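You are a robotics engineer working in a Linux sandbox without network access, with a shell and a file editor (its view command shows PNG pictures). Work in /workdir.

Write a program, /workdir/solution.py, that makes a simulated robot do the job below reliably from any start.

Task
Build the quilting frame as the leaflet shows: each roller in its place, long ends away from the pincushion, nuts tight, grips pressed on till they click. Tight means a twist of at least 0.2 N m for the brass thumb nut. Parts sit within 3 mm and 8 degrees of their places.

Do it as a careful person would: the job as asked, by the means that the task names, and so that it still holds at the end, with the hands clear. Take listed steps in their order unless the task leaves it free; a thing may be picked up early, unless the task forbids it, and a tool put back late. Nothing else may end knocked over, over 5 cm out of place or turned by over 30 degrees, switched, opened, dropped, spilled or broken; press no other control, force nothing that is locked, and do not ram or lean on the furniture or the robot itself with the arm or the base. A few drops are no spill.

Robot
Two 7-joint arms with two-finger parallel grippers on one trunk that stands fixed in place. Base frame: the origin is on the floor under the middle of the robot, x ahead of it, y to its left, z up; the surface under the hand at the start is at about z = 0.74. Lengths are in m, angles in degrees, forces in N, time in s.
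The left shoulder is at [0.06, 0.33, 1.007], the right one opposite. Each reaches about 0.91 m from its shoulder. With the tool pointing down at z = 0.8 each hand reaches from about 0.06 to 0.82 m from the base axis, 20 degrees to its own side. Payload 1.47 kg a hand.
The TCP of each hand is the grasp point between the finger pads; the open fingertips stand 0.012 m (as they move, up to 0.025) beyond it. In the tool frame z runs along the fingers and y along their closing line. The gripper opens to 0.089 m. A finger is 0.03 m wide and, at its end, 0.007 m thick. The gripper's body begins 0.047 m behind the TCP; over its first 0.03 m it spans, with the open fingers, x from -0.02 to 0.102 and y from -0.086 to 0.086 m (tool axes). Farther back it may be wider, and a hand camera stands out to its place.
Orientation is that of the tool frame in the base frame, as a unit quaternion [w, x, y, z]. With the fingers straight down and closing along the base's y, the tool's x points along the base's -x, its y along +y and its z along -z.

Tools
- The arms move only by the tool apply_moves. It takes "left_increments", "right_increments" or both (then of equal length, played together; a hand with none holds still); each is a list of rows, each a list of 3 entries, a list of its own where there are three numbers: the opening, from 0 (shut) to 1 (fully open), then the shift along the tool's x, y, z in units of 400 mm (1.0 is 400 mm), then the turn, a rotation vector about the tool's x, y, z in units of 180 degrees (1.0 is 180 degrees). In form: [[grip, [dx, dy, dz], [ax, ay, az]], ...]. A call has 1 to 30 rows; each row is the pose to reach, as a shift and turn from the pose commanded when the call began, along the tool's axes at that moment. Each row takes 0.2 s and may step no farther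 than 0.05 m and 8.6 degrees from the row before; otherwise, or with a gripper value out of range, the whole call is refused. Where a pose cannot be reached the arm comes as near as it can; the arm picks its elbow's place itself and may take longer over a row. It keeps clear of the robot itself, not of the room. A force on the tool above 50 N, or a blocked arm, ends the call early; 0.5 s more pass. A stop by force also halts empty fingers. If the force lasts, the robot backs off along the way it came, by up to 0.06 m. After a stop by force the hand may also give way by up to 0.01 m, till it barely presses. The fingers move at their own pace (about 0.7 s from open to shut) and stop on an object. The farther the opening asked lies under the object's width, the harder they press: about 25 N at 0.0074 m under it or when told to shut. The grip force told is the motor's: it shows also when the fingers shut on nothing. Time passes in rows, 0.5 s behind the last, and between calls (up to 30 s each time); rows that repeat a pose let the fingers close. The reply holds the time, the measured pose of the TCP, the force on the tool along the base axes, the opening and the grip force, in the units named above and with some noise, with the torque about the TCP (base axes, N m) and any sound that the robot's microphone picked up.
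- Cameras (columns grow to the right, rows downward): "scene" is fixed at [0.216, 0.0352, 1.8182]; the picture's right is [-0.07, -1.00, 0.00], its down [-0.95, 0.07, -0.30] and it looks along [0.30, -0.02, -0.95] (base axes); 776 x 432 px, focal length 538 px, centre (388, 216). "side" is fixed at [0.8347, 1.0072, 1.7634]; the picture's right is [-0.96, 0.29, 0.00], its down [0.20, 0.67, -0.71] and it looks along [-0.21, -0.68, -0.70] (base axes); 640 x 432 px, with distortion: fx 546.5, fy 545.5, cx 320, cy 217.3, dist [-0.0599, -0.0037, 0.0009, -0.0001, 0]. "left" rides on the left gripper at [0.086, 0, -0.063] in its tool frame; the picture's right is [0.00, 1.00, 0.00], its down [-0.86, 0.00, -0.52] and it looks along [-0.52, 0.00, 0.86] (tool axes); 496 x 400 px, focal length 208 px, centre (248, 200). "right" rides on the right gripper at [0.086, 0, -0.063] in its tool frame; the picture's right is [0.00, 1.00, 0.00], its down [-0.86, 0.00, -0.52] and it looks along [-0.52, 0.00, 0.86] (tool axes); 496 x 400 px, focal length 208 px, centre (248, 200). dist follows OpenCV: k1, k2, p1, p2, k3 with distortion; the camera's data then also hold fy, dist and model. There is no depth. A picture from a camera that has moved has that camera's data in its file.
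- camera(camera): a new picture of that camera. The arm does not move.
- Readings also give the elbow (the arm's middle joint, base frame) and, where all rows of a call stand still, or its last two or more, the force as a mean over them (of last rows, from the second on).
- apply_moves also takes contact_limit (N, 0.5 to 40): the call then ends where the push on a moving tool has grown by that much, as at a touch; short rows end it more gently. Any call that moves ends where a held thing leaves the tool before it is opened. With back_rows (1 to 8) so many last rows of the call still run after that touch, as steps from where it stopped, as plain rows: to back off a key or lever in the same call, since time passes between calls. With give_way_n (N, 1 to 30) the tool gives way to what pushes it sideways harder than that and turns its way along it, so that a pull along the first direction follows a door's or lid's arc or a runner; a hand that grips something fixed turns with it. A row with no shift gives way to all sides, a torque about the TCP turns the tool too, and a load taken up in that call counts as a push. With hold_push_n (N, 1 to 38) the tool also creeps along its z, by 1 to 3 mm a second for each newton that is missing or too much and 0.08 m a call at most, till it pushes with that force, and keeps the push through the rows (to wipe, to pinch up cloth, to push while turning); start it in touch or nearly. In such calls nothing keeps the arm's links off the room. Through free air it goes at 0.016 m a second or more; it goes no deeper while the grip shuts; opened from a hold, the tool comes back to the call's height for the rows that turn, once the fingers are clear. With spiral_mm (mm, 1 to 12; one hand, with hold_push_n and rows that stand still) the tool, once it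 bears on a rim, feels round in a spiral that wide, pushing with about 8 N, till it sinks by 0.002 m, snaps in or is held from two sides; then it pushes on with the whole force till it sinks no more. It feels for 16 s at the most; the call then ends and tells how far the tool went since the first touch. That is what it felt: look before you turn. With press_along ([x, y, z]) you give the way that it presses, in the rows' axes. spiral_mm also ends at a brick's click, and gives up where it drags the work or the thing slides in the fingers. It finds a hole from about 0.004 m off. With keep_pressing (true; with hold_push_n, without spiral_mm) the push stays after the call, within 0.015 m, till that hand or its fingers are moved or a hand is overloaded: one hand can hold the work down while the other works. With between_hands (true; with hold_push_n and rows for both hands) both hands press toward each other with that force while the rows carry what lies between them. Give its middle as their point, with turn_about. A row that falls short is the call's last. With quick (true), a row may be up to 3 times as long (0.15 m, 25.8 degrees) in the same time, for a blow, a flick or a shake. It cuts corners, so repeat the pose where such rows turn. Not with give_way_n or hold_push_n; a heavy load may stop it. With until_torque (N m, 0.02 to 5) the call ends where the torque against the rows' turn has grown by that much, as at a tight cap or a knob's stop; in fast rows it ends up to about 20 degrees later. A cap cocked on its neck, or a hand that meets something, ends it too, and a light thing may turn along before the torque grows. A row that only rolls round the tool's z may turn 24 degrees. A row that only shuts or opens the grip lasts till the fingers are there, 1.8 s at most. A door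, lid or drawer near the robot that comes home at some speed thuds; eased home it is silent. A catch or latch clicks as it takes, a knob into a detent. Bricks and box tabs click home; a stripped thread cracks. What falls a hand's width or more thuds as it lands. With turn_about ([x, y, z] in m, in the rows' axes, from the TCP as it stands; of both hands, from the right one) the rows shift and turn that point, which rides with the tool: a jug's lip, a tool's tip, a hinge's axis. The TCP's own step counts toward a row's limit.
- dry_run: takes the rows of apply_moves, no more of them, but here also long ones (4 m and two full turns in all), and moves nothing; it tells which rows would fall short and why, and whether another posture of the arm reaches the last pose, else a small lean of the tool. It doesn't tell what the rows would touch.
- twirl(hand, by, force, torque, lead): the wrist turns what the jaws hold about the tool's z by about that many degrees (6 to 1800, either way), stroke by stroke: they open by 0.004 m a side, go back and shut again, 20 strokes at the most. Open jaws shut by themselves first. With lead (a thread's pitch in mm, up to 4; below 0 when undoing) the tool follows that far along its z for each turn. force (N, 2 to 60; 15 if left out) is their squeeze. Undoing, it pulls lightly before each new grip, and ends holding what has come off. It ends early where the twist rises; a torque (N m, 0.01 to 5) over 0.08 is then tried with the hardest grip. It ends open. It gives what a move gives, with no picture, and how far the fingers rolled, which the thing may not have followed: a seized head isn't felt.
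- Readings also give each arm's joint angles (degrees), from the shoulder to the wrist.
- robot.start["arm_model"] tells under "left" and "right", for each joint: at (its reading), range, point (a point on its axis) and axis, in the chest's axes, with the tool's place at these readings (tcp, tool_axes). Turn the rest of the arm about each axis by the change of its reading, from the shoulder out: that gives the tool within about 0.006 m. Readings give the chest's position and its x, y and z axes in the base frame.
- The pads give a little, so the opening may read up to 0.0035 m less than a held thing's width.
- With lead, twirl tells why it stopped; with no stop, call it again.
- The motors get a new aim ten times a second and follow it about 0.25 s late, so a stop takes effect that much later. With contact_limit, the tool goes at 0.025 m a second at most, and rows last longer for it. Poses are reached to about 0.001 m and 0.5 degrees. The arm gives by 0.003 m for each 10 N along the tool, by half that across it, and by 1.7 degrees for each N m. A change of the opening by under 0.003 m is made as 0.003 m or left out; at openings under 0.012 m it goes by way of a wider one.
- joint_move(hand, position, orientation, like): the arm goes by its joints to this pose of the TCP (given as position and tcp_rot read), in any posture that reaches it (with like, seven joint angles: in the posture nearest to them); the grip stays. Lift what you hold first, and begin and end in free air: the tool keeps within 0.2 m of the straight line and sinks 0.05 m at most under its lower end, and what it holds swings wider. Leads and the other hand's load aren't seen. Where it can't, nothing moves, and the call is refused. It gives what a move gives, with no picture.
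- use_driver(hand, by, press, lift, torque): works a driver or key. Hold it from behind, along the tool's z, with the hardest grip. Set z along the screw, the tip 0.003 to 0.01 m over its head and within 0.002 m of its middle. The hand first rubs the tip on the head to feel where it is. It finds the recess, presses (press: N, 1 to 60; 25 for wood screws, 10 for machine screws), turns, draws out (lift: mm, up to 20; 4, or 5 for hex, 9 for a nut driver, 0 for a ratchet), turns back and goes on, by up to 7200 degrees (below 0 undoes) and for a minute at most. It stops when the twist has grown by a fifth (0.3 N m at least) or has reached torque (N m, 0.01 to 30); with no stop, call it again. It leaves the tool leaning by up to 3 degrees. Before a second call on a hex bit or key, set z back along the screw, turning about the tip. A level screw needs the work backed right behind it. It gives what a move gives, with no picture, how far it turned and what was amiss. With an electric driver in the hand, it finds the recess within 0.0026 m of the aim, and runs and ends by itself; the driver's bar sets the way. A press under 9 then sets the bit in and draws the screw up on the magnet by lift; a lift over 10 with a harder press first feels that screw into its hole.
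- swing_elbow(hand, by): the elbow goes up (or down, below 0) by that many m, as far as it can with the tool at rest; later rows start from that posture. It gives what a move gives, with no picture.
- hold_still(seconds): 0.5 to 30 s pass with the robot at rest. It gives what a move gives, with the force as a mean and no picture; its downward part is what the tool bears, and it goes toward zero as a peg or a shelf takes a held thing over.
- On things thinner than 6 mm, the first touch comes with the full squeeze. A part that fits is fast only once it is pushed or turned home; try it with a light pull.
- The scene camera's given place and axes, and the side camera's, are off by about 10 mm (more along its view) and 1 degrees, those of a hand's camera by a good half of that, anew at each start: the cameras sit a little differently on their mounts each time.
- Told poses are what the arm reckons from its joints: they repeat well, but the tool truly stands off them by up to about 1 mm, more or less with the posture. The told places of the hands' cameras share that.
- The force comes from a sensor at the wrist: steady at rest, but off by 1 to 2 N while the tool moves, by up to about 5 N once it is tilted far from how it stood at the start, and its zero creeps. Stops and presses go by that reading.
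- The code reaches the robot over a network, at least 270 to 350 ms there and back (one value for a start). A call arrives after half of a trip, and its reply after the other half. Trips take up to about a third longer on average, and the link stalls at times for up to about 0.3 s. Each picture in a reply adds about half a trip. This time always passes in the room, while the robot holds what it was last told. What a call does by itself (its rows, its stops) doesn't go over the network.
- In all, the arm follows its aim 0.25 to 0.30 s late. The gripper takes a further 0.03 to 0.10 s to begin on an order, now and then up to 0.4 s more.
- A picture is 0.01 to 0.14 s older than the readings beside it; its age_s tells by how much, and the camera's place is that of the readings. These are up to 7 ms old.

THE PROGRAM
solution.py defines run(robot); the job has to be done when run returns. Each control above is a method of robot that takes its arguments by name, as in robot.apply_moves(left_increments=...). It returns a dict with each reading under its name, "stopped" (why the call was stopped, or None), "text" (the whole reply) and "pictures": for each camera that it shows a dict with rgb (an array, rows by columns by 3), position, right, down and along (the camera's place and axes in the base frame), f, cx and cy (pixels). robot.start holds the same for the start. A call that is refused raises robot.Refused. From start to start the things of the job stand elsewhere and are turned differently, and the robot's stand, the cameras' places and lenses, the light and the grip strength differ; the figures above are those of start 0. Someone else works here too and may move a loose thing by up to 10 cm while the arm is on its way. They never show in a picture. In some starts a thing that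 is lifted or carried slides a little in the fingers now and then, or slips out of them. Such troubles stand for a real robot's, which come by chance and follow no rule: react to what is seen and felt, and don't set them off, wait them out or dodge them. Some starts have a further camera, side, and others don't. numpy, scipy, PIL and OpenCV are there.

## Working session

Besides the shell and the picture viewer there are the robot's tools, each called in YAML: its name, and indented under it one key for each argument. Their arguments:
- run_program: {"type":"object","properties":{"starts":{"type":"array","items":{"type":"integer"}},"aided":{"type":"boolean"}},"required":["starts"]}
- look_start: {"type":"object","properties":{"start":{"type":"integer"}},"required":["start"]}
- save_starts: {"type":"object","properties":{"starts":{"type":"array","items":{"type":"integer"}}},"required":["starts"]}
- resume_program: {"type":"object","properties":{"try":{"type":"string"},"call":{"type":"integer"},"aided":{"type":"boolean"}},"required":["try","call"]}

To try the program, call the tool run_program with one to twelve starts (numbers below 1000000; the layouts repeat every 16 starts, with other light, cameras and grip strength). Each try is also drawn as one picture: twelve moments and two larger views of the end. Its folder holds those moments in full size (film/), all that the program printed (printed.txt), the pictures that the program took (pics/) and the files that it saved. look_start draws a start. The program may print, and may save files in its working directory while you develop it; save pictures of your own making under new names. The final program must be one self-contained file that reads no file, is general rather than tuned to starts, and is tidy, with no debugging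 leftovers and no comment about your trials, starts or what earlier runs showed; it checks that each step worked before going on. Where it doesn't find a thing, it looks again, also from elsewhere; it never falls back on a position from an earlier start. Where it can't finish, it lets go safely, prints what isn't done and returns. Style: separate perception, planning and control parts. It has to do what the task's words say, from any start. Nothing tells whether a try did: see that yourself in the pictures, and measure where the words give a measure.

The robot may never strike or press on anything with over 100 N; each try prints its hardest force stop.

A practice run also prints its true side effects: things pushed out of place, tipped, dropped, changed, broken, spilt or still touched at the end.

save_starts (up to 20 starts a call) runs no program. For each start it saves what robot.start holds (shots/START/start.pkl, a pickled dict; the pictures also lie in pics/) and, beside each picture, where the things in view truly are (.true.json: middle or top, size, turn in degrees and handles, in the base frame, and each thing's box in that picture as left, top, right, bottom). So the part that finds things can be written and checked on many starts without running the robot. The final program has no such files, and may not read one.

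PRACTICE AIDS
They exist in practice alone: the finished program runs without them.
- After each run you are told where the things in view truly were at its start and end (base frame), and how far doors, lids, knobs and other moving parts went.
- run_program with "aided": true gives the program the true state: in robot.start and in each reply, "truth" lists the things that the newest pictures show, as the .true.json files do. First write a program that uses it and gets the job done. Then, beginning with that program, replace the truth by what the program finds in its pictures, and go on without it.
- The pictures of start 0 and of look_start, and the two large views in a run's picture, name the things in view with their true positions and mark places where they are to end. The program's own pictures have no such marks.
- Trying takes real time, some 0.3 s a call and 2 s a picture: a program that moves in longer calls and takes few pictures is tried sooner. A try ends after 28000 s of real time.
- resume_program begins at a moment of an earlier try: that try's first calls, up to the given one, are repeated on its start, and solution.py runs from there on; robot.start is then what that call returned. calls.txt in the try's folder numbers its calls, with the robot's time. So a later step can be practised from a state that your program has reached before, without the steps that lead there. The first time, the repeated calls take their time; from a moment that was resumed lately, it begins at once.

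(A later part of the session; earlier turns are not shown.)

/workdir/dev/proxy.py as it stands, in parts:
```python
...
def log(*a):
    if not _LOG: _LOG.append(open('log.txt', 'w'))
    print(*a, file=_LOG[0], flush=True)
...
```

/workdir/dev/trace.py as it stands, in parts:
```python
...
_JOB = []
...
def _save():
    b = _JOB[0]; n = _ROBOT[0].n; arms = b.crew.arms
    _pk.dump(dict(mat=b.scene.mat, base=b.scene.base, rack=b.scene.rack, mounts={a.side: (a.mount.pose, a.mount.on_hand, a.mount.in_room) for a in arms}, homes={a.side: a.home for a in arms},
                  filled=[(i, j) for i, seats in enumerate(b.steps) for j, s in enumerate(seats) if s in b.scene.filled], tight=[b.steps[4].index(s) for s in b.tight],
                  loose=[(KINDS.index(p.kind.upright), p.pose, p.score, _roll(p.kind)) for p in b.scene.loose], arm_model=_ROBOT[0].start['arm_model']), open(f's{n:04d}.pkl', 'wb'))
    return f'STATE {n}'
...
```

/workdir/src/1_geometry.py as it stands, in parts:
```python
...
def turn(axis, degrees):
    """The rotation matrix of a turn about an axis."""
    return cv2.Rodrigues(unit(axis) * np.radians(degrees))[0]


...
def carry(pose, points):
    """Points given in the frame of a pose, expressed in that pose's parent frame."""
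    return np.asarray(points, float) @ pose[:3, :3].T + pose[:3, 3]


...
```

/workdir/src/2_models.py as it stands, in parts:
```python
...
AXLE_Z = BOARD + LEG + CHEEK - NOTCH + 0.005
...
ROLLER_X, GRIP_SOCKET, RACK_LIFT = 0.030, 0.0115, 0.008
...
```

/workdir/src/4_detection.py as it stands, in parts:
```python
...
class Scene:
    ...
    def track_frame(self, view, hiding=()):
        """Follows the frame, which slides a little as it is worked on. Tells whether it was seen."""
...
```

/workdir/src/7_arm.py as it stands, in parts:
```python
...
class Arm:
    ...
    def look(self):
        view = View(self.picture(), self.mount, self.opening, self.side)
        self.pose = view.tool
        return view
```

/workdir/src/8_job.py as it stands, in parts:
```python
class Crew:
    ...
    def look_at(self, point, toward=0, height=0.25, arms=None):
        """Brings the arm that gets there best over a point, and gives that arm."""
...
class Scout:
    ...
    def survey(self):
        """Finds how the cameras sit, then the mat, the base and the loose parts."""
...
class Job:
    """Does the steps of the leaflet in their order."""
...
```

```bash
cd /workdir; cat > dev/x.py <<'E'
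def _build(job):
    _JOB.append(job); job.scout.survey(); sc=job.scene
    for toward,h,back in ((0,0.25,0.0),(90,0.25,0.0),(-90,0.25,0.0),(45,0.25,0),(-45,0.25,0),(0,0.18,0.03),(0,0.32,0.0)):
        try:
            p=carry(sc.base,(ROLLER_X,0,AXLE_Z))
            v=job.crew.look_at(p-turn(Z,toward)@X*back,toward,h).look(); sc.track_frame(v); _save()
        except Setback as e: log(e)
Job.build=_build
E
grep -n "STATE\|CHOOSE" runs/031_start216/log.txt | sed -n 13,24p; grep -B1 -m1 "CHOOSE bar" runs/031_start2{13,14,18,22}/log.txt; grep -n "def plan_look" -A22 src/6_planning.py
```

```text
214:STATE 139
215:CHOOSE cheek [546.9, -249.1, 762.8] tilt0 s0.78 seat[140.0, 0.0] right h0 t0 c0.7 up0.0 > h0 t0 c0.2 up0.0 
246:STATE 163
247:CHOOSE blue roller [510.8, 387.1, 766.8] tilt0 s0.68 seat[30.0, 46.0] left h-0 t10 c1.4 up0.0 > h-90 t10 c0.4 up0.0 
279:STATE 186
280:CHOOSE white roller [510.7, 269.4, 766.9] tilt0 s0.90 seat[30.0, 0.0] left h0 t10 c1.3 up0.0 > h-90 t10 c7.3 up0.4 
311:STATE 208
312:CHOOSE green roller [510.8, 329.5, 766.8] tilt0 s0.78 seat[30.0, -46.0] left h0 t10 c0.9 up0.0 > h-90 t10 c2.2 up0.0 
343:STATE 230
344:CHOOSE bar [546.9, -355.1, 751.8] tilt0 s0.92 seat[140.0, 0.0] right h0 t-0 c1.0 up0.0 > h0 t0 c0.5 up3.4 
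374:STATE 253
375:CHOOSE bar [616.0, -306.2, 751.1] tilt4 s0.90 RELAY right h0 t10 c3.1 up2.4 > h90 t11 c0.8 up0.0 
runs/031_start213/log.txt-STATE 232
runs/031_start213/log.txt:CHOOSE bar [546.4, -252.7, 752.0] tilt0 s0.86 seat[-80.0, 0.0] right h1 t0 c2.0 up0.0 > h-0 t-0 c1.2 up3.4 
--
runs/031_start214/log.txt-STATE 220
runs/031_start214/log.txt:CHOOSE bar [546.5, -204.3, 752.3] tilt0 s0.81 seat[-80.0, 0.0] right h-0 t20 c2.2 up0.5 > h-0 t20 c1.7 up5.9 
--
runs/031_start218/log.txt-STATE 214
runs/031_start218/log.txt:CHOOSE bar [597.7, -202.6, 751.7] tilt0 s0.95 seat[-80.0, 0.0] right h-0 t30 c3.3 up1.5 > h-0 t30 c2.1 up5.3 
--
runs/031_start222/log.txt-STATE 240
runs/031_start222/log.txt:CHOOSE bar [649.3, -202.8, 752.0] tilt0 s0.90 seat[-80.0, 0.0] left h-0 t30 c6.7 up1.2 > h-0 t30 c1.2 up0.0 
506:def plan_look(room, arm, point, toward, height):
507-    """The cost, the pose and the posture with which a hand camera sees a point from a height above it."""
508-    options = []
509-    for swing, tilt in itertools.product((0, 25, -25, 50, -50, 80, -80), (31, 20, 10, 0)):
510-        rotation = tool_rotation(toward + swing, tilt)
511-        sight = rotation @ DESIGN_MOUNT[:3, 2]
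512-        pose = make_pose(point + sight * height / sight[2] - rotation @ DESIGN_MOUNT[:3, 3], rotation)
513-        cost, joints = room.posture(arm, pose, arm.joints, 150)
514-        blocked = room.lifts([pose], hand_points(FULL_OPENING))[0, -1] > -0.02
515-        options.append((cost + abs(swing) / 40 + (31 - tilt) / 15 + IMPOSSIBLE * blocked, pose, joints))
516-    return min(options, key=lambda option: option[0])
517-
518-
519-@dataclass
520-class Strokes:
521-    """An arm, the lean of its fingers, and the headings between which it turns a nut."""
522-    arm: object
523-    tilt: float
524-    first: float
525-    last: float
526-    middle: float
527-    joints: np.ndarray  # at the middle heading
528-
```

```bash
cd /workdir; grep -n "PRINT" runs/031_*/log.txt | grep -v "start216" | cut -c1-170; grep -n "STROKES\|STROKE \|NUT \|TIGHT\|PRINT" runs/031_start222/log.txt | cut -c1-130 | sed -n 1,150p
```

```text
runs/031_start210/log.txt:1008:PRINT Setback: the grip slipped out of the right hand.
runs/031_start210/log.txt:1047:PRINT Setback: the hand met something over a grip.
runs/031_start210/log.txt:1134:PRINT The frame is built.
runs/031_start211/log.txt:1131:PRINT The frame is built.
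runs/031_start212/log.txt:1157:PRINT The frame is built.
runs/031_start213/log.txt:114:PRINT Setback: a leg is not where it was.
runs/031_start213/log.txt:1092:PRINT The frame is built.
runs/031_start214/log.txt:1105:PRINT The frame is built.
runs/031_start215/log.txt:1128:PRINT The frame is built.
runs/031_start217/log.txt:1054:PRINT Setback: a pincushion is not where it was.
runs/031_start217/log.txt:1096:PRINT The frame is built.
runs/031_start218/log.txt:1120:PRINT The frame is built.
runs/031_start221/log.txt:473:PRINT Setback: the nut slipped out of the left hand.
runs/031_start221/log.txt:1195:PRINT The frame is built.
runs/031_start222/log.txt:83:PRINT Setback: a leg is not where it was.
runs/031_start222/log.txt:200:PRINT Setback: the leg slipped out of the left hand.
runs/031_start222/log.txt:402:PRINT Setback: the bar slipped out of the right hand.
runs/031_start222/log.txt:450:PRINT Setback: the nut slipped out of the left hand.
runs/031_start222/log.txt:469:PRINT Setback: the nut slipped out of the left hand.
runs/031_start222/log.txt:572:PRINT Setback: the nut slipped out of the left hand.
runs/031_start222/log.txt:890:PRINT Setback: the left arm was stopped in row 11 (left hand): the held thing left the tool; the commanded pose is now the measured one.
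runs/031_start222/log.txt:898:PRINT Setback: the base is not where it was.
runs/031_start222/log.txt:1216:PRINT The frame is built.
runs/031_start224/log.txt:59:PRINT Setback: the hand did not close on a leg.
runs/031_start224/log.txt:213:PRINT Setback: the leg slipped out of the left hand.
runs/031_start224/log.txt:416:PRINT Setback: the bar slipped out of the right hand.
runs/031_start224/log.txt:1145:PRINT The frame is built.
83:PRINT Setback: a leg is not where it was.
200:PRINT Setback: the leg slipped out of the left hand.
402:PRINT Setback: the bar slipped out of the right hand.
450:PRINT Setback: the nut slipped out of the left hand.
469:PRINT Setback: the nut slipped out of the left hand.
572:PRINT Setback: the nut slipped out of the left hand.
609:STROKES ('left', 0, 40, -128) 
621: NUT [734.3, 218.7, 857.6]  TRUTH-mine [0.7, -0.7, -0.1] tilt 0 yaw -161.0 
625:  STROKE False 168 felt [0.1, 0.1] 
631: NUT [734.6, 218.2, 857.1]  TRUTH-mine [0.4, -0.2, 0.4] tilt 0 yaw 32.0 
633:  STROKE False 168 felt [0.1, 0.1] 
636:  STROKE False 168 felt [0.3, 0.2] 
639:  STROKE False 168 felt [0.2, 0.1] 
642:  STROKE False 168 felt [0.4, 0.3] 
648: NUT [734.9, 218.1, 855.3]  TRUTH-mine [0.1, -0.1, 0.2] tilt 0 yaw 79.0 
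650:  STROKE False 168 felt [0.3, 0.2] 
653:  STROKE False 168 felt [0.2, 0.2] 
656:  STROKE False 168 felt [0.1, 0.1] 
659:  STROKE False 168 felt [0.2, 0.2] 
665: NUT [735.3, 218.3, 854.0]  TRUTH-mine [-0.3, -0.3, -0.5] tilt 0 yaw 126.0 
667:  STROKE False 168 felt [0.1, 0.1] 
670:  STROKE False 168 felt [-0.1, -0.1] 
673:  STROKE False 168 felt [-0.1, -0.1] 
676:  STROKE False 168 felt [0.3, 0.2] 
682: NUT [735.3, 217.7, 851.5]  TRUTH-mine [0.7, 0.3, 0.0] tilt 0 yaw -173.0 
684:  STROKE False 168 felt [0.4, 0.3] 
687:  STROKE True 3 felt [0.4, 0.3] 
693: NUT [734.4, 217.3, 850.1]  TRUTH-mine [1.6, 0.7, 1.4] tilt 0 yaw 173.0 
695:  STROKE False 168 felt [0.1, 0.1] 
698:  STROKE True 4 felt [0.1, 0.1] 
703: TIGHT TRUTH-mine [1.6, 0.7, -0.5] tilt 0 yaw 172.0 
705:STROKES ('left', 0, 72, -96) 
717: NUT [579.1, 218.9, 857.2]  TRUTH-mine [0.9, -0.9, 0.3] tilt 0 yaw 63.0 
721:  STROKE False 168 felt [-0.0, -0.1] 
727: NUT [579.3, 218.7, 857.1]  TRUTH-mine [0.7, -0.7, 0.4] tilt 0 yaw -106.0 
729:  STROKE False 168 felt [-0.0, -0.0] 
732:  STROKE False 168 felt [-0.0, -0.1] 
735:  STROKE False 168 felt [-0.1, -0.2] 
738:  STROKE False 168 felt [-0.1, -0.2] 
744: NUT [579.3, 218.8, 855.5]  TRUTH-mine [0.7, -0.8, -0.0] tilt 0 yaw -58.0 
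746:  STROKE False 168 felt [-0.0, -0.1] 
749:  STROKE False 168 felt [-0.1, -0.3] 
752:  STROKE False 168 felt [-0.2, -0.5] 
755:  STROKE False 168 felt [-0.1, -0.4] 
761: NUT [579.2, 218.9, 853.9]  TRUTH-mine [-0.2, -0.9, -0.4] tilt 0 yaw -10.0 
763:  STROKE False 168 felt [-0.1, -0.3] 
766:  STROKE False 168 felt [-0.1, -0.4] 
769:  STROKE False 168 felt [-0.2, -0.5] 
772:  STROKE True 162 felt [-0.2, -0.5] 
778: NUT [579.0, 219.1, 851.5]  TRUTH-mine [-0.0, -1.1, -0.0] tilt 0 yaw 45.0 
780:  STROKE False 168 felt [-0.1, -0.3] 
783:  STROKE True 3 felt [-0.1, -0.3] 
788: TIGHT TRUTH-mine [-0.0, -1.1, -0.5] tilt 0 yaw 36.0 
790:STROKES ('left', 30, 36, -92) 
802: NUT [734.8, -1.3, 855.6]  TRUTH-mine [-155.8, -0.7, 1.9] tilt 0 yaw -66.0 
806:  STROKE False 128 felt [-0.3, -0.2] 
812: NUT [733.9, -1.7, 855.8]  TRUTH-mine [-155.9, -0.3, 1.7] tilt 0 yaw -67.0 
814:  STROKE False 128 felt [-0.6, -0.4] 
817:  STROKE False 128 felt [-0.8, -0.6] 
820:  STROKE False 128 felt [-1.3, -0.9] 
823:  STROKE False 128 felt [-1.7, -1.2] 
829: NUT [731.0, -3.0, 854.4]  TRUTH-mine [-156.0, 2.0, 3.1] tilt 0 yaw -67.0 
831:  STROKE False 128 felt [-1.7, -1.3] 
834:  STROKE False 128 felt [-2.0, -1.5] 
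837:  STROKE False 128 felt [-2.4, -1.7] 
840:  STROKE False 128 felt [-2.8, -2.0] 
846: NUT [729.2, -4.1, 851.3]  TRUTH-mine [-157.2, 2.1, 6.2] tilt 0 yaw -68.0 
848:  STROKE False 128 felt [-2.5, -1.8] 
851:  STROKE False 128 felt [-3.0, -2.1] 
854:  STROKE False 128 felt [-3.5, -2.6] 
857:  STROKE False 128 felt [-4.0, -3.0] 
863: NUT [729.2, -4.1, 852.0] (not seen) TRUTH-mine [-160.2, 2.1, 5.5] tilt 0 yaw -69.0 
865:  STROKE False 128 felt [-4.0, -3.3] 
868:  STROKE False 128 felt [-4.0, -3.6] 
871:  STROKE False 128 felt [-4.0, -3.8] 
874:  STROKE False 128 felt [-4.0, -4.0] 
880: NUT [729.2, -4.1, 852.0] (not seen) TRUTH-mine [-161.2, 1.1, 5.5] tilt 0 yaw -69.0 
882:  STROKE True 71 felt [-4.0, -4.0] 
888: NUT [728.7, -3.5, 851.3]  TRUTH-mine [-163.7, 1.5, 6.2] tilt 0 yaw -69.0 
890:PRINT Setback: the left arm was stopped in row 11 (left hand): the held thing left the tool; the commanded pose is now the mea
893:STROKES ('left', 30, 36, -92) 
898:PRINT Setback: the base is not where it was.
905:STROKES ('left', 15, 36, -92) 
915: NUT [707.0, -7.6, 850.0]  TRUTH-mine [-155.0, 13.6, 7.5] tilt 0 yaw -72.0 
919:  STROKE True 3 felt [0.0, 0.0] 
925: NUT [706.9, -8.5, 849.9]  TRUTH-mine [-154.9, 14.5, 7.6] tilt 0 yaw -72.0 
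927:  STROKE False 128 felt [-0.2, -0.1] 
930:  STROKE True 1 felt [-0.2, -0.1] 
935: TIGHT TRUTH-mine [-154.9, 14.5, 5.5] tilt 0 yaw -72.0 
937:STROKES ('left', 0, 48, -120) 
949: NUT [551.6, 6.2, 857.4]  TRUTH-mine [0.4, -0.2, 0.1] tilt 0 yaw -72.0 
953:  STROKE False 168 felt [0.0, 0.0] 
959: NUT [551.9, 6.2, 857.1]  TRUTH-mine [0.1, -0.2, 0.4] tilt 0 yaw 121.0 
961:  STROKE False 168 felt [-0.0, -0.0] 
964:  STROKE False 168 felt [-0.2, -0.2] 
967:  STROKE False 168 felt [-0.2, -0.2] 
970:  STROKE False 168 felt [-0.2, -0.2] 
976: NUT [551.8, 6.2, 855.5]  TRUTH-mine [0.2, -0.2, 0.0] tilt 0 yaw 169.0 
978:  STROKE False 168 felt [-0.1, -0.1] 
981:  STROKE False 168 felt [-0.2, -0.2] 
984:  STROKE False 168 felt [-0.3, -0.3] 
987:  STROKE False 168 felt [-0.2, -0.2] 
993: NUT [551.5, 6.5, 854.1]  TRUTH-mine [-0.5, -0.5, -0.6] tilt 0 yaw -143.0 
995:  STROKE False 168 felt [-0.1, -0.1] 
998:  STROKE False 168 felt [-0.2, -0.3] 
1001:  STROKE False 168 felt [-0.2, -0.2] 
1004:  STROKE True 165 felt [-0.2, -0.2] 
1010: NUT [551.2, 6.4, 851.7]  TRUTH-mine [-0.2, -0.4, -0.2] tilt 0 yaw -90.0 
1012:  STROKE False 168 felt [-0.6, -0.6] 
1015:  STROKE True 16 felt [-0.6, -0.6] 
1020: TIGHT TRUTH-mine [-0.2, -0.4, -0.5] tilt 0 yaw -100.0 
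1216:PRINT The frame is built.
```

```bash
cd /workdir; sed -n 790,895p runs/031_start222/log.txt | cut -c1-200; cat dev/strokes.py; python3 dev/strokes.py 031
```

```text
STROKES ('left', 30, 36, -92) 
  #550 t=1115.9 apply l 2  p=[579.0, 218.5, 919.1] o=34.7 g=0.1 F=[0.3, -0.2, -0.1] T=[0.02, 0.05, 0.0]   
  #551 t=1117.6 apply l 2  p=[578.9, 218.5, 918.6] o=88.8 g=0.1 F=[0.1, -0.2, 0.0] T=[0.02, 0.02, 0.0]   
  #552 t=1119.3 joint l   p=[732.3, 0.1, 914.8] o=88.8 g=0.0 F=[0.2, -0.3, 0.0] T=[0.01, 0.02, -0.01]   [24, 39, 3, 81, -1, 30, -2]
  #553 t=1120.8 apply l 3  p=[732.0, -0.1, 909.8] o=34.7 g=0.1 F=[0.3, 0.1, 0.1] T=[-0.03, 0.03, -0.02]   
  #554 camera left
  #555 t=1123.1 apply l 3 {'quick': True} p=[734.4, 1.2, 910.4] o=34.7 g=0.1 F=[0.4, 0.0, 0.0] T=[-0.02, 0.05, -0.03]   
  #556 t=1124.8 apply l 4 {'quick': True} p=[734.3, 1.1, 910.0] o=34.7 g=0.1 F=[0.3, -0.1, -0.1] T=[-0.01, 0.03, -0.01]   
  #557 camera left
  #558 t=1127.9 apply l 8 {'quick': True} p=[732.0, -3.8, 909.6] o=34.7 g=0.0 F=[0.4, -0.2, 0.0] T=[-0.01, 0.04, 0.02]   
  #559 t=1129.1 apply l 2  p=[732.1, -3.6, 909.2] o=34.7 g=0.1 F=[0.5, -0.1, 0.1] T=[-0.01, 0.05, 0.02]   
  #560 camera left
 NUT [734.8, -1.3, 855.6]  TRUTH-mine [-155.8, -0.7, 1.9] tilt 0 yaw -66.0 
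  #561 t=1130.7 apply l 1  p=[732.1, -3.6, 909.3] o=34.7 g=0.0 F=[0.4, 0.0, 0.1] T=[-0.02, 0.04, 0.01]   
  #562 t=1132.8 apply l 6 {'contact_limit': 4} p=[732.9, -3.5, 883.8] o=34.7 g=0.2 F=[0.3, -0.1, -0.2] T=[0.0, 0.01, 0.02]   
  #563 t=1136.6 apply l 14 {'quick': True, 'until_torque': 0.22} p=[734.4, 0.8, 883.6] o=25.6 g=28.1 F=[-3.2, 1.6, 0.2] T=[-0.01, 0.09, 0.0]   
  STROKE False 128 felt [-0.3, -0.2] 
  #564 t=1138.5 apply l 4 {'quick': True} p=[734.5, 0.9, 883.5] o=35.2 g=0.1 F=[0.2, -0.2, 0.1] T=[0.02, 0.03, -0.01]   
  #565 camera left
  #566 t=1142.2 apply l 11 {'quick': True} p=[732.6, -3.4, 884.3] o=35.2 g=0.1 F=[0.5, -0.1, -0.1] T=[0.0, 0.05, 0.04]   
  #567 t=1143.6 apply l 2  p=[732.5, -3.3, 883.8] o=35.2 g=0.0 F=[0.7, 0.0, 0.1] T=[-0.02, 0.08, 0.03]   
  #568 camera left
 NUT [733.9, -1.7, 855.8]  TRUTH-mine [-155.9, -0.3, 1.7] tilt 0 yaw -67.0 
  #569 t=1147.9 apply l 14 {'quick': True, 'until_torque': 0.22} p=[733.0, 0.2, 883.3] o=25.3 g=27.8 F=[-0.5, -1.5, 0.4] T=[0.02, 0.05, -0.05]   
  STROKE False 128 felt [-0.6, -0.4] 
  #570 t=1151.6 apply l 13 {'quick': True} p=[731.1, -3.3, 883.9] o=35.2 g=0.0 F=[0.7, 0.1, 0.1] T=[-0.03, 0.09, 0.01]   
  #571 t=1155.6 apply l 14 {'quick': True, 'until_torque': 0.22} p=[732.7, 0.3, 883.9] o=25.6 g=27.7 F=[-1.4, -1.9, 0.3] T=[-0.03, 0.07, -0.02]   
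  STROKE False 128 felt [-0.8, -0.6] 
  #572 t=1159.5 apply l 13 {'quick': True} p=[730.6, -3.8, 883.8] o=35.5 g=0.0 F=[0.4, 0.2, -0.1] T=[-0.04, 0.03, 0.01]   
  #573 t=1163.5 apply l 14 {'quick': True, 'until_torque': 0.22} p=[731.9, -0.7, 883.9] o=25.9 g=27.6 F=[-1.5, -1.7, 0.7] T=[0.02, 0.06, -0.04]   
  STROKE False 128 felt [-1.3, -0.9] 
  #574 t=1167.3 apply l 13 {'quick': True} p=[729.9, -4.2, 884.3] o=34.7 g=0.1 F=[0.6, 0.2, 0.1] T=[-0.03, 0.08, 0.02]   
  #575 t=1171.3 apply l 14 {'quick': True, 'until_torque': 0.22} p=[731.5, -0.8, 883.7] o=25.3 g=27.8 F=[-2.6, -0.8, -0.2] T=[-0.01, 0.09, -0.03]   
  STROKE False 128 felt [-1.7, -1.2] 
  #576 t=1173.1 apply l 4 {'quick': True} p=[731.9, 0.5, 883.8] o=35.2 g=0.1 F=[0.3, 0.1, 0.0] T=[-0.03, 0.03, -0.01]   
  #577 camera left
  #578 t=1176.8 apply l 11 {'quick': True} p=[729.7, -5.3, 884.5] o=35.2 g=0.1 F=[0.7, 0.0, -0.2] T=[0.0, 0.09, 0.02]   
  #579 t=1178.1 apply l 2  p=[729.7, -5.5, 884.3] o=35.2 g=0.0 F=[0.6, 0.0, 0.1] T=[-0.02, 0.08, 0.01]   
  #580 camera left
 NUT [731.0, -3.0, 854.4]  TRUTH-mine [-156.0, 2.0, 3.1] tilt 0 yaw -67.0 
  #581 t=1182.4 apply l 14 {'quick': True, 'until_torque': 0.22} p=[729.1, -1.3, 883.9] o=25.3 g=27.9 F=[-1.0, 2.5, 1.5] T=[0.06, 0.04, -0.02]   
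  STROKE False 128 felt [-1.7, -1.3] 
  #582 t=1186.3 apply l 13 {'quick': True} p=[726.8, -5.4, 884.0] o=35.5 g=0.0 F=[0.6, 0.3, -0.2] T=[-0.05, 0.07, 0.0]   
  #583 t=1190.2 apply l 14 {'quick': True, 'until_torque': 0.22} p=[728.9, -2.2, 883.0] o=25.6 g=27.9 F=[-1.3, -0.6, 0.2] T=[-0.01, 0.09, -0.01]   
  STROKE False 128 felt [-2.0, -1.5] 
  #584 t=1194.0 apply l 13 {'quick': True} p=[727.4, -6.2, 883.7] o=34.7 g=0.0 F=[0.6, -0.1, 0.0] T=[0.0, 0.07, 0.03]   
  #585 t=1198.0 apply l 14 {'quick': True, 'until_torque': 0.22} p=[728.6, -2.7, 883.2] o=25.6 g=28.2 F=[-1.1, -1.3, 0.4] T=[-0.01, 0.08, -0.06]   
  STROKE False 128 felt [-2.4, -1.7] 
  #586 t=1201.9 apply l 13 {'quick': True} p=[726.2, -6.5, 883.0] o=34.7 g=0.1 F=[0.6, -0.1, -0.1] T=[0.02, 0.06, 0.04]   
  #587 t=1205.8 apply l 14 {'quick': True, 'until_torque': 0.22} p=[728.0, -3.2, 883.3] o=25.3 g=27.5 F=[-1.0, -1.7, 0.6] T=[0.01, 0.08, -0.02]   
  STROKE False 128 felt [-2.8, -2.0] 
  #588 t=1207.6 apply l 4 {'quick': True} p=[728.5, -1.8, 883.4] o=35.2 g=0.1 F=[0.6, -0.1, 0.1] T=[-0.01, 0.07, -0.04]   
  #589 camera left
  #590 t=1211.2 apply l 11 {'quick': True} p=[726.1, -6.7, 885.0] o=35.2 g=0.1 F=[0.8, 0.3, 0.2] T=[-0.04, 0.11, 0.03]   
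  #591 t=1212.6 apply l 2  p=[725.5, -7.2, 883.6] o=35.2 g=0.0 F=[0.8, 0.0, 0.2] T=[-0.02, 0.11, 0.04]   
  #592 camera left
 NUT [729.2, -4.1, 851.3]  TRUTH-mine [-157.2, 2.1, 6.2] tilt 0 yaw -68.0 
  #593 t=1216.9 apply l 14 {'quick': True, 'until_torque': 0.22} p=[726.5, -1.9, 883.6] o=25.3 g=28.3 F=[-2.6, 4.7, 0.6] T=[0.2, -0.01, -0.05]   
  STROKE False 128 felt [-2.5, -1.8] 
  #594 t=1221.1 apply l 13 {'quick': True} p=[724.5, -7.6, 883.7] o=35.2 g=0.0 F=[0.5, -0.6, 0.1] T=[0.06, 0.09, 0.06]   
  #595 t=1225.0 apply l 14 {'quick': True, 'until_torque': 0.22} p=[725.6, -4.3, 883.1] o=25.6 g=27.7 F=[-2.4, 0.0, 0.2] T=[0.0, 0.1, 0.0]   
  STROKE False 128 felt [-3.0, -2.1] 
  #596 t=1228.6 apply l 13 {'quick': True} p=[724.4, -7.1, 885.4] o=34.7 g=0.1 F=[0.6, 0.8, 0.4] T=[-0.07, 0.05, -0.01]   
  #597 t=1232.5 apply l 14 {'quick': True, 'until_torque': 0.22} p=[725.1, -5.1, 883.1] o=25.9 g=28.0 F=[-2.6, -0.9, 0.2] T=[0.03, 0.2, -0.02]   
  STROKE False 128 felt [-3.5, -2.6] 
  #598 t=1236.3 apply l 13 {'quick': True} p=[723.5, -8.5, 883.8] o=34.7 g=0.0 F=[0.7, 0.1, -0.3] T=[0.0, 0.08, 0.01]   
  #599 t=1240.3 apply l 14 {'quick': True, 'until_torque': 0.22} p=[724.3, -5.4, 883.5] o=25.3 g=27.6 F=[-1.0, -1.5, 0.0] T=[-0.12, 0.15, -0.03]   
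  STROKE False 128 felt [-4.0, -3.0] 
  #600 t=1242.5 apply l 4 {'quick': True} p=[725.7, -4.5, 884.0] o=35.2 g=0.1 F=[0.5, -0.1, 0.0] T=[0.0, 0.07, -0.04]   
  #601 camera left
  #602 t=1246.4 apply l 11 {'quick': True} p=[722.1, -8.6, 884.0] o=35.5 g=0.1 F=[0.7, 0.1, 0.1] T=[-0.02, 0.1, 0.02]   
  #603 t=1247.7 apply l 2  p=[721.9, -8.6, 883.7] o=35.5 g=0.1 F=[0.8, 0.0, 0.3] T=[-0.01, 0.11, 0.03]   
  #604 camera left
 NUT [729.2, -4.1, 852.0] (not seen) TRUTH-mine [-160.2, 2.1, 5.5] tilt 0 yaw -69.0 
  #605 t=1252.2 apply l 14 {'quick': True, 'until_torque': 0.22} p=[724.3, -5.6, 883.9] o=25.3 g=27.3 F=[-2.2, 0.7, 1.8] T=[0.1, 0.17, -0.06]   
  STROKE False 128 felt [-4.0, -3.3] 
  #606 t=1256.0 apply l 13 {'quick': True} p=[723.1, -9.9, 883.9] o=35.2 g=0.1 F=[0.7, 0.0, 0.1] T=[-0.03, 0.1, 0.03]   
  #607 t=1260.2 apply l 14 {'quick': True, 'until_torque': 0.22} p=[724.5, -5.4, 883.1] o=25.6 g=27.8 F=[-2.9, 0.9, 0.6] T=[0.06, 0.15, -0.05]   
  STROKE False 128 felt [-4.0, -3.6] 
  #608 t=1263.9 apply l 13 {'quick': True} p=[722.6, -9.7, 883.5] o=34.7 g=0.1 F=[0.8, 0.0, -0.1] T=[-0.01, 0.09, 0.03]   
  #609 t=1267.8 apply l 14 {'quick': True, 'until_torque': 0.22} p=[724.3, -5.7, 882.9] o=25.9 g=27.6 F=[-3.7, 1.1, 0.4] T=[0.03, 0.13, -0.03]   
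  STROKE False 128 felt [-4.0, -3.8] 
  #610 t=1271.7 apply l 13 {'quick': True} p=[723.7, -10.0, 883.4] o=34.7 g=0.0 F=[0.8, -0.1, -0.3] T=[0.01, 0.08, 0.05]   
  #611 t=1275.5 apply l 14 {'quick': True, 'until_torque': 0.22} p=[724.2, -7.0, 883.2] o=25.3 g=27.9 F=[-3.7, -0.2, 0.0] T=[0.03, 0.15, 0.12]   
  STROKE False 128 felt [-4.0, -4.0] 
  #612 t=1277.8 apply l 4 {'quick': True} p=[725.5, -5.5, 883.4] o=35.5 g=0.0 F=[0.4, 0.0, 0.1] T=[-0.02, 0.05, -0.03]   
  #613 camera left
  #614 t=1281.3 apply l 11 {'quick': True} p=[722.4, -9.8, 884.6] o=35.5 g=0.0 F=[0.5, 0.1, -0.1] T=[-0.02, 0.07, 0.04]   
  #615 t=1282.6 apply l 2  p=[722.3, -10.1, 884.0] o=35.5 g=0.1 F=[0.7, 0.2, 0.0] T=[-0.04, 0.09, 0.03]   
  #616 camera left
 NUT [729.2, -4.1, 852.0] (not seen) TRUTH-mine [-161.2, 1.1, 5.5] tilt 0 yaw -69.0 
  #617 t=1286.6 apply l 14 {'quick': True, 'until_torque': 0.22} p=[722.9, -11.5, 884.2] o=25.6 g=27.9 F=[2.6, 0.0, 0.0] T=[-0.08, 0.08, -0.22] STOP stopped in row 10 (left hand): the torque grew by t
  STROKE True 71 felt [-4.0, -4.0] 
  #618 t=1288.3 apply l 4 {'quick': True} p=[722.6, -5.7, 883.7] o=35.2 g=0.0 F=[0.5, 0.0, -0.1] T=[-0.03, 0.06, -0.03]   
  #619 camera left
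  #620 t=1291.0 apply l 6 {'quick': True} p=[722.8, -9.4, 882.8] o=35.2 g=0.0 F=[0.6, 0.1, -0.4] T=[-0.02, 0.07, 0.02]   
  #621 t=1292.3 apply l 2  p=[722.5, -10.2, 883.4] o=35.2 g=0.1 F=[0.8, 0.0, 0.1] T=[-0.01, 0.11, 0.03]   
  #622 camera left
 NUT [728.7, -3.5, 851.3]  TRUTH-mine [-163.7, 1.5, 6.2] tilt 0 yaw -69.0 
  #623 t=1296.3 apply l 14 {'quick': True, 'until_torque': 0.22} p=[724.1, -13.3, 890.9] o=0.0 g=20.1 F=[0.5, -0.1, -0.1] T=[-0.01, 0.06, -0.03] STOP stopped in row 11 (left hand): the held thing left
PRINT Setback: the left arm was stopped in row 11 (left hand): the held thing left the tool; the commanded pose is now the measured one.
  #624 t=1297.5 apply l 2  p=[724.6, -12.8, 915.4] o=0.0 g=20.3 F=[0.7, -0.5, 0.1] T=[0.05, 0.1, -0.02]   
STATE 624
STROKES ('left', 30, 36, -92) 
  #625 t=1300.2 apply l 2  p=[724.3, -13.3, 915.1] o=88.8 g=0.0 F=[0.5, -0.3, 0.1] T=[0.03, 0.08, -0.02]   
  #626 t=1301.7 joint l   p=[733.1, 0.1, 916.0] o=88.8 g=0.1 F=[0.6, 0.0, 0.1] T=[-0.02, 0.08, -0.01]   [24, 39, 3, 81, -1, 29, -2]
import glob,re,sys,numpy as np
rows=[]
for r in sys.argv[1:]:
  for f in sorted(glob.glob(f'runs/{r}_start*/log.txt')):
    cur=None
    for l in open(f):
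        if l.startswith('STROKES'):
            cur=dict(f=f[5:-8],s=l[8:].split('cpu')[0].strip(),F=[],N=[],stops=[],n=0); rows.append(cur)
        elif cur is not None:
            if 'until_torque' in l:
                F=eval(re.search(r'F=(\[.*?\])',l).group(1)); cur['F'].append(np.hypot(*F[:2])); cur['n']+=1
                m=re.search(r'stopped in row (\d+)',l)
                if m: cur['stops'].append((cur['n'],int(m.group(1))))
            if l.startswith(' NUT'): cur['N'].append(eval(re.search(r'(\[.*?\])',l).group(1)))
            if l.startswith(' TIGHT') or l.startswith('PRINT'): cur['end']=l.strip()[:60]; cur=None
rows=[r for r in rows if r['F']]
for r in rows: N=np.array(r['N']); r['drift']=np.hypot(*(N[-1]-N[0])[:2]); r['at']=N[0][:2].round()
print(len(rows),'tilts',{t:sum(f", {t}," in r['s'] for r in rows) for t in (0,15,30,40)})
print('drift pct',np.percentile([r['drift'] for r in rows],[50,90,97,100]).round(1),'strokes',np.percentile([r['n'] for r in rows],[0,50,90,100]))
for r in sorted(rows,key=lambda r:-r['drift'])[:14]: print(r['f'],r['s'],r['at'],'drift %.1f Fmean %.1f Fmax %.1f'%(r['drift'],np.mean(r['F']),max(r['F'])),r['n'],r['stops'],r.get('end','')[:40])
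print('stop counts',{k:sum(len(r['stops'])==k for r in rows) for k in range(6)})
49 tilts {0: 42, 15: 4, 30: 2, 40: 11}
drift pct [1.  2.3 6.1 7. ] strokes [ 3. 16. 19. 24.]
031_start221 ('right', 30, 92, -44) [751. -62.] drift 7.0 Fmean 1.8 Fmax 3.3 19 [(17, 6), (19, 5)] TIGHT TRUTH-mine [-155.4, -6.8, 5.5] til
031_start222 ('left', 30, 36, -92) [735.  -1.] drift 6.5 Fmean 2.6 Fmax 5.4 19 [(18, 10), (19, 11)] PRINT Setback: the left arm was stopped 
031_start217 ('right', 15, 92, -44) [735. -51.] drift 5.6 Fmean 2.1 Fmax 3.4 19 [(17, 6), (19, 5)] TIGHT TRUTH-mine [-1.0, -0.2, -0.5] tilt
031_start224 ('left', 0, 72, -96) [523. 237.] drift 2.8 Fmean 0.9 Fmax 3.3 16 [(14, 6), (16, 5)] TIGHT TRUTH-mine [0.2, 0.9, -0.5] tilt 0
031_start211 ('right', 15, 92, -44) [734. -51.] drift 2.6 Fmean 2.3 Fmax 5.1 19 [(17, 6), (19, 5)] TIGHT TRUTH-mine [0.2, 0.6, -0.5] tilt 0
031_start212 ('left', 15, 52, -68) [784. 218.] drift 2.2 Fmean 2.4 Fmax 5.2 21 [(19, 6), (21, 5)] TIGHT TRUTH-mine [-0.6, 0.4, -0.5] tilt 
031_start212 ('left', 0, 56, -112) [620.  -2.] drift 1.9 Fmean 1.6 Fmax 3.5 15 [(13, 12), (15, 6)] TIGHT TRUTH-mine [0.7, -0.0, -0.5] tilt 
031_start215 ('left', 0, 72, -96) [530. 218.] drift 1.9 Fmean 1.5 Fmax 3.3 17 [(15, 5), (17, 5)] TIGHT TRUTH-mine [0.9, 0.9, -0.5] tilt 0
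031_start224 ('left', 0, 88, -80) [677. 247.] drift 1.7 Fmean 1.5 Fmax 4.2 15 [(13, 12), (15, 5)] TIGHT TRUTH-mine [-0.8, 0.2, -0.5] tilt 
031_start218 ('left', 0, 48, -120) [528.  -2.] drift 1.6 Fmean 1.5 Fmax 3.4 16 [(15, 6), (16, 7)] TIGHT TRUTH-mine [156.4, 1.1, 0.7] tilt 
031_start213 ('left', 0, 64, -104) [477. 168.] drift 1.5 Fmean 1.8 Fmax 4.3 17 [(15, 6), (17, 6)] TIGHT TRUTH-mine [0.6, 0.5, -0.5] tilt 0
031_start213 ('left', 0, 40, -128) [475. -51.] drift 1.4 Fmean 1.8 Fmax 3.2 17 [(15, 6), (17, 5)] TIGHT TRUTH-mine [155.0, 1.0, -0.5] tilt
031_start222 ('left', 0, 40, -128) [734. 219.] drift 1.4 Fmean 2.4 Fmax 6.2 17 [(15, 5), (17, 5)] TIGHT TRUTH-mine [1.6, 0.7, -0.5] tilt 0
031_start211 ('left', 0, 64, -104) [578. 168.] drift 1.4 Fmean 1.1 Fmax 2.9 15 [(14, 9), (15, 6)] TIGHT TRUTH-mine [1.0, -0.3, 0.3] tilt 0
stop counts {0: 0, 1: 0, 2: 48, 3: 1, 4: 0, 5: 0}
```

```bash
cd /workdir; cat src/7_arm.py; sed -n 519,580p src/6_planning.py
```

```text
# ======================================================================================
# Control
# ======================================================================================

class Setback(Exception):
    """A step did not work; it may be tried again."""
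    gravity = 1  # how much of the patience with a step it uses up


class Refusal(Setback):
    """The robot would not make a move."""


class Slip(Setback):
    """A part has left the hand at a point."""

    def __init__(self, message, point):
        super().__init__(message)
        self.point = point


class FrameLost(Setback):
    """The frame does not show where it was."""


class Impasse(Setback):
    """No part for a step can be found and taken."""
    gravity = 5


class Arm:
    """Moves one arm and keeps its latest readings."""

    def __init__(self, robot, side):
        self.robot, self.side = robot, side
        self.kinematics = Kinematics(robot.start, side)
        self.mount = Mount()
        self.asked_opening = FULL_OPENING
        self.held = None  # the part in the hand, with its pose in the tool's frame
        self.other = None
        self.engaged = False  # whether it has to stay where it is while the other arm works
        self.refused = []  # postures that the robot would not go to
        self.read(robot.start)
        self.home = self.joints
        self.free_force = self.force  # what the sensor read when the hand was last in free air

    def read(self, reply):
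        def own(name):
            return np.array(reply[f"{self.side}_{name}"])

        self.tcp = own("position")  # as measured; the pose is the commanded one wherever that is known
        self.pose = make_pose(self.tcp, Rotation.from_quat(np.roll(own("tcp_rot"), -1)).as_matrix())
        self.joints, self.opening = own("joint angles"), float(own("opening"))
        self.force, self.torque = own("ft_force"), own("torque")
        self.heard = " ".join(line for line in reply["text"].splitlines() if line.startswith("heard"))

    def call(self, control, **arguments):
        """Runs a control of the robot and tells why it was stopped, if it was."""
        try:
            reply = getattr(self.robot, control)(**arguments)
        except self.robot.Refused as refusal:
            raise Refusal(f"the {self.side} arm refused a move: {refusal}") from refusal
        self.read(reply)
        if reply["stopped"]:
            self.other.read(reply)
        if self.held and self.opening < self.held.kind.width - 0.007:
            lost, self.held = self.held, None
            raise Slip(f"the {lost.kind.name} slipped out of the {self.side} hand", carry(self.pose, lost.middle()))
        return reply["stopped"]

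    def load_points(self):
        return carry(self.held.pose, part_points(self.held.kind)) if self.held else np.zeros((0, 3))

    def row(self, pose, opening):
        step = inverse(self.pose) @ pose
        return [float(np.clip(opening / FULL_OPENING, 0, 1)), (step[:3, 3] / 0.4).tolist(), (turn_vector(step[:3, :3]) / 180).tolist()]

    def send(self, poses, **options):
        return self.call("apply_moves", **{f"{self.side}_increments": [self.row(pose, self.asked_opening) for pose in poses]}, **options)

    def play(self, poses, opening=None, **options):
        """Plays one row for each pose. Tells whether it ended at a touch or a twist; any other stop is a setback."""
        self.asked_opening = self.asked_opening if opening is None else opening
        for k in range(0, len(poses), 30):
            start, rows = self.pose, poses[k:k + 30]
            stopped = self.send(rows, **options)
            if stopped and "row's line" in stopped:
                self.pose = nearest_on_way([start] + rows, self.pose[:3, 3])
            if stopped and "contact_limit" not in options and not ("until_torque" in options and "torque" in stopped):
                raise Setback(f"the {self.side} arm was {stopped}")
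            if stopped:
                return True
            if gap(self.pose, rows[-1])[0] > 0.012:
                raise Setback(f"the {self.side} arm fell short")
            self.pose = rows[-1]
        return False

    def move(self, *targets, step=0.025, wait=0, **options):
        """Goes straight from pose to pose, by a step a row at most, and then waits for so many rows."""
        poses = []
        for start, target in zip((self.pose,) + targets, targets):
            distance, angle = gap(start, target)
            count = max(1, int(np.ceil(max(distance / step, angle / 7))))
            poses += [between(start, target, (k + 1) / count) for k in range(count)]
        return self.play(poses + poses[-1:] * wait, **options)

    def shift(self, by, **options):
        return self.move(shifted(self.pose, by), **options)

    def set_opening(self, opening):
        self.play([self.pose] * 2, opening)

    def press(self, way, force):
        """Pushes against a way with a force and takes the push back again. Tells whether something clicked."""
        idle = self.force
        self.send([self.pose] * 15, hold_push_n=force, press_along=(self.pose[:3, :3].T @ -way).tolist())
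        clicked = "snap" in self.heard or "click" in self.heard
        for _ in range(6):
            push = (self.force - idle) @ way
            if push > 2:
                self.send([shifted(self.pose, 0.0007 * push * share * way) for share in (0.33, 0.67, 1, 1)])
        return clicked

    def wipe(self, by, force):
        """Goes sideways while it presses down with a force."""
        rows = [shifted(self.pose, share * by) for share in np.r_[0, 0, 0, np.linspace(0, 1, 9)]]
        self.send(rows, hold_push_n=force, press_along=(self.pose[:3, :3].T @ -Z).tolist())

    def let_go(self, way=Z):
        """Opens a little and draws back."""
        self.held = None
        self.set_opening(self.opening + 0.006)
        self.shift(0.03 * way, step=0.01, wait=2)

    def loosen(self):
        """Opens the fingers a little if they squeeze something that is not theirs to carry."""
        if not self.held and self.opening > self.asked_opening + 0.003:
            self.set_opening(self.opening + 0.008)

    def rise(self):
        """Goes straight up till the hand and its load can pass over everything. A load that is stuck is let go."""
        start, above = self.pose, travel_pose(self.pose, self.load_points())
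        if above[2, 3] < start[2, 3] + 0.002:
            return
        first = shifted(start, min(0.006, above[2, 3] - start[2, 3]) * Z)
        if not self.held:
            self.move(first, above)
        elif self.move(first, wait=2) or self.free_force[2] - self.force[2] > 5 or self.move(above, step=0.005, contact_limit=5):
            self.shift(-0.002 * Z)
            self.let_go()
            self.rise()

    def joint_move(self, joints, pose):
        quaternion = np.roll(Rotation.from_matrix(pose[:3, :3]).as_quat(), 1)
        return self.call("joint_move", hand=self.side, position=pose[:3, 3].tolist(), orientation=quaternion.tolist(), like=joints.tolist())

    def swing_to(self, joints, pose=None, halvings=2):
        """Goes to a posture by the joints, in shorter swings if need be, and back again if something is in the way."""
        before = self.joints, self.pose
        pose = self.kinematics.forward(joints) if pose is None else pose
        try:
            stopped = self.joint_move(joints, pose)
        except Refusal:
            if not halvings:
                raise
            self.swing_to((self.joints + joints) / 2, None, halvings - 1)
            return self.swing_to(joints, pose, halvings - 1)
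        if stopped:
            self.joint_move(*before)
        if stopped or gap(self.pose, pose)[0] > 0.012:
            raise Setback(f"the {self.side} arm did not arrive: {stopped}")
        self.pose, self.free_force = pose, self.force

    def picture(self):
        return dict(self.robot.camera(camera=self.side)["pictures"][self.side], tcp=self.tcp)

    def look(self):
        view = View(self.picture(), self.mount, self.opening, self.side)
        self.pose = view.tool
        return view
@dataclass
class Strokes:
    """An arm, the lean of its fingers, and the headings between which it turns a nut."""
    arm: object
    tilt: float
    first: float
    last: float
    middle: float
    joints: np.ndarray  # at the middle heading


def plan_strokes(room, arms, nut):
    """The strokes with the widest arc, or None."""
    best, best_merit = None, 25
    headings = np.arange(-180, 180, 8)
    for tilt in (0, 15, 30, 40):
        tools = [stroke_pose(nut, toward, tilt) for toward in headings]
        raised, narrow = room.squeeze(tools, STROKE_OPENING)
        for arm in arms:
            postures = [room.posture(arm, tool) if up < 0.001 else (IMPOSSIBLE, None) for tool, up in zip(tools, raised)]
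            seed = int(np.argmin([cost for cost, _ in postures] + narrow))
            if postures[seed][0] > 6:
                continue
            ends = []
            for way in (1, -1):
                k, joints = 0, postures[seed][1]
                while abs(k) < 21 and raised[(seed + k + way) % len(tools)] < 0.001:
                    cost, onward = room.posture(arm, tools[(seed + k + way) % len(tools)], joints, 12)
                    if cost > 6:
                        break
                    k, joints = k + way, onward
                ends.append(headings[seed] + 8 * k)
            first = min(ends[0], max(headings[seed] + LONGEST_STROKE / 2, ends[1] + LONGEST_STROKE))
            ends = first, max(ends[1], first - LONGEST_STROKE)
            merit = (ends[0] - ends[1]) * (1 - tilt / 200) * (1.0 if arm.side == "left" else 0.85)
            if merit > best_merit:
                best, best_merit = Strokes(arm, tilt, *ends, headings[seed], postures[seed][1]), merit
        if best_merit > 110:
            break
    return best


def stroke_pose(nut, toward, tilt):
    """The tool's pose on a nut, with the lowest corner of the pads just above the nut's foot."""
    rotation = tool_rotation(toward, tilt)
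    tool = make_pose(nut + NUTS.bite * Z, rotation) @ make_pose((0.008 * min(1, tilt / 25), 0, -tip_length(NUTS.width)))
    corner = carry(tool, (-0.016, 0, tip_length(NUTS.width)))
    return shifted(tool, rotation[:, 2] * (nut[2] + 0.0025 - corner[2]) / rotation[2, 2])


def plan_backstop(room, arm, roller):
    """The pose and posture in which shut fingers stand a little way behind a roller's short end."""
    options, along = [], roller[:3, 0]
    for lean, half in itertools.product((0, 10, -10, 20, -20, 30, -30), (180, 0)):
        rotation = turn(along, lean) @ tool_rotation(heading(along) + half)
        tip = carry(roller, (-SHORT_END - 0.016 - 0.012, 0, 0)) + 0.007 * rotation[:, 2]
        tool = make_pose(tip - tip_length(0) * rotation[:, 2], rotation)
        raised, narrow = room.squeeze([tool], 0)
        if raised[0] < 0.001:
            options.append(Visit(tool, narrow[0] + (lean / 15) ** 2 + (half == 0), 0, make_pose(-0.05 * Z)))
    return reachable(room, arm, NUTS, options, 30)
```

```bash
cd /workdir; python3 dev/strokes.py 021 026 028 029 030; for s in 221 217; do awk '/STROKES \(.right., (15|30)/,/TIGHT/' runs/031_start$s/log.txt | grep "STROKE\|NUT\|TIGHT" | cut -c1-100; done
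```

```text
137 tilts {0: 123, 15: 5, 30: 7, 40: 27}
drift pct [ 1.   2.6  8.1 18.8] strokes [ 1. 14. 16. 23.]
021_start52 ('left', 40, 28, -76) [784.  -0.] drift 18.8 Fmean 3.4 Fmax 5.0 23 [(23, 12)] TIGHT TRUTH-mine [0.2, 0.1, 2.5] tilt 0 
028_start132 ('left', 40, 28, -76) [784.  -1.] drift 15.8 Fmean 3.0 Fmax 4.1 23 [(23, 11)] TIGHT TRUTH-mine [-155.2, 7.4, 9.4] tilt
026_start158 ('left', 30, 36, -92) [734.  -1.] drift 11.3 Fmean 3.6 Fmax 6.4 19 [(19, 10)] TIGHT TRUTH-mine [-4.6, -0.7, 0.5] tilt 
021_start61 ('right', 30, 92, -44) [751. -61.] drift 9.8 Fmean 3.3 Fmax 4.9 17 [(17, 10)] TIGHT TRUTH-mine [-155.2, -3.5, 7.6] til
026_start157 ('right', 30, 92, -44) [750. -62.] drift 8.1 Fmean 2.2 Fmax 3.6 17 [(17, 14)] TIGHT TRUTH-mine [-156.1, -3.8, 8.3] til
028_start201 ('right', 30, 92, -52) [735. -50.] drift 7.9 Fmean 3.6 Fmax 4.8 16 [(16, 8)] TIGHT TRUTH-mine [-155.2, 0.4, 8.6] tilt
028_start205 ('right', 30, 92, -44) [751. -61.] drift 6.8 Fmean 5.5 Fmax 9.5 21 [(20, 6), (21, 14)] PRINT Setback: the right arm was stopped
021_start56 ('left', 0, 32, -136) [ 485. -109.] drift 3.8 Fmean 4.6 Fmax 6.6 13 [(13, 12)] TIGHT TRUTH-mine [152.3, 0.4, 1.4] tilt 
021_start56 ('left', 0, 56, -112) [480. 117.] drift 3.7 Fmean 4.5 Fmax 6.4 15 [(15, 5)] TIGHT TRUTH-mine [-2.6, -1.4, 2.9] tilt 
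026_start158 ('left', 0, 48, -120) [564.   0.] drift 3.7 Fmean 1.2 Fmax 3.7 15 [(15, 6)] TIGHT TRUTH-mine [157.1, -5.7, 0.9] tilt
026_start147 ('right', 15, 92, -44) [735. -51.] drift 3.6 Fmean 1.7 Fmax 3.0 17 [(17, 6)] TIGHT TRUTH-mine [0.0, 1.4, 1.7] tilt 0 
028_start202 ('left', 0, 48, -120) [529.  -2.] drift 3.1 Fmean 0.9 Fmax 2.3 14 [(14, 12)] TIGHT TRUTH-mine [0.4, -0.0, 0.0] tilt 0
028_start206 ('left', 0, 48, -120) [577.  -3.] drift 2.6 Fmean 1.3 Fmax 2.5 15 [(15, 5)] TIGHT TRUTH-mine [1.6, 2.3, 2.1] tilt 0 
021_start61 ('left', 0, 40, -128) [590. -72.] drift 2.6 Fmean 2.3 Fmax 4.1 15 [(15, 5)] TIGHT TRUTH-mine [0.2, 0.3, 1.7] tilt 0 
stop counts {0: 0, 1: 136, 2: 1, 3: 0, 4: 0, 5: 0}
STROKES ('right', 30, 92, -44) 
 NUT [750.9, -62.2, 856.7]  TRUTH-mine [-155.9, -6.8, 0.8] tilt 0 yaw 108.0 
  STROKE False 136 felt [0.0, -0.2] 
 NUT [751.1, -62.1, 856.7]  TRUTH-mine [-156.1, -6.9, 0.8] tilt 0 yaw 108.0 
  STROKE False 136 felt [0.0, -0.3] 
  STROKE False 136 felt [0.0, -0.7] 
  STROKE False 136 felt [0.0, -1.1] 
  STROKE False 136 felt [0.0, -1.2] 
 NUT [751.9, -63.2, 854.7]  TRUTH-mine [-155.9, -7.8, 2.8] tilt 0 yaw 109.0 
  STROKE False 136 felt [0.0, -1.2] 
  STROKE False 136 felt [0.0, -1.2] 
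  STROKE False 136 felt [0.0, -1.4] 
  STROKE False 136 felt [0.1, -1.7] 
 NUT [752.0, -64.9, 852.7]  TRUTH-mine [-155.0, -7.1, 4.8] tilt 0 yaw 109.0 
  STROKE False 136 felt [0.1, -1.5] 
  STROKE False 136 felt [0.1, -1.5] 
  STROKE False 136 felt [0.1, -1.7] 
  STROKE False 136 felt [0.1, -2.1] 
 NUT [751.5, -66.9, 850.5]  TRUTH-mine [-155.5, -7.1, 7.0] tilt 0 yaw 108.0 
  STROKE False 136 felt [0.1, -1.7] 
  STROKE False 136 felt [0.1, -1.6] 
  STROKE False 136 felt [0.1, -1.7] 
  STROKE True 25 felt [0.1, -1.7] 
 NUT [751.4, -69.2, 849.5]  TRUTH-mine [-155.4, -5.8, 8.0] tilt 0 yaw 108.0 
  STROKE False 136 felt [0.1, -1.5] 
  STROKE True 2 felt [0.1, -1.5] 
 TIGHT TRUTH-mine [-155.4, -6.8, 5.5] tilt 0 yaw 108.0 cpu3.0
STROKES ('right', 15, 92, -44) 
 NUT [734.7, -50.9, 857.5]  TRUTH-mine [0.3, -0.1, 0.0] tilt 0 yaw -136.0 
  STROKE False 136 felt [0.0, -0.1] 
 NUT [734.0, -51.0, 857.0]  TRUTH-mine [-0.0, -0.0, 0.5] tilt 0 yaw 88.0 
  STROKE False 136 felt [0.0, -0.5] 
  STROKE False 136 felt [0.0, -0.8] 
  STROKE False 136 felt [0.0, -1.0] 
  STROKE False 136 felt [0.0, -1.2] 
 NUT [732.9, -52.1, 855.8]  TRUTH-mine [0.1, 0.1, -0.3] tilt 0 yaw -93.0 
  STROKE False 136 felt [0.0, -1.2] 
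  STROKE False 136 felt [0.0, -1.3] 
  STROKE False 136 felt [0.0, -1.4] 
  STROKE False 136 felt [0.1, -1.6] 
 NUT [732.5, -53.2, 854.5]  TRUTH-mine [-0.5, 0.2, 0.0] tilt 0 yaw 89.0 
  STROKE False 136 felt [0.0, -1.4] 
  STROKE False 136 felt [0.0, -1.2] 
  STROKE False 136 felt [0.0, -1.3] 
  STROKE False 136 felt [0.1, -1.5] 
 NUT [731.7, -54.8, 853.1]  TRUTH-mine [-0.7, -0.2, -0.6] tilt 0 yaw -91.0 
  STROKE False 136 felt [0.0, -1.3] 
  STROKE False 136 felt [0.0, -1.0] 
  STROKE False 136 felt [0.0, -0.9] 
  STROKE True 21 felt [0.0, -0.9] 
 NUT [732.0, -55.8, 851.0]  TRUTH-mine [-1.0, 0.8, 0.5] tilt 0 yaw -153.0 
  STROKE False 136 felt [0.0, -0.6] 
  STROKE True 1 felt [0.0, -0.6] 
 TIGHT TRUTH-mine [-1.0, -0.2, -0.5] tilt 0 yaw -161.0 
```

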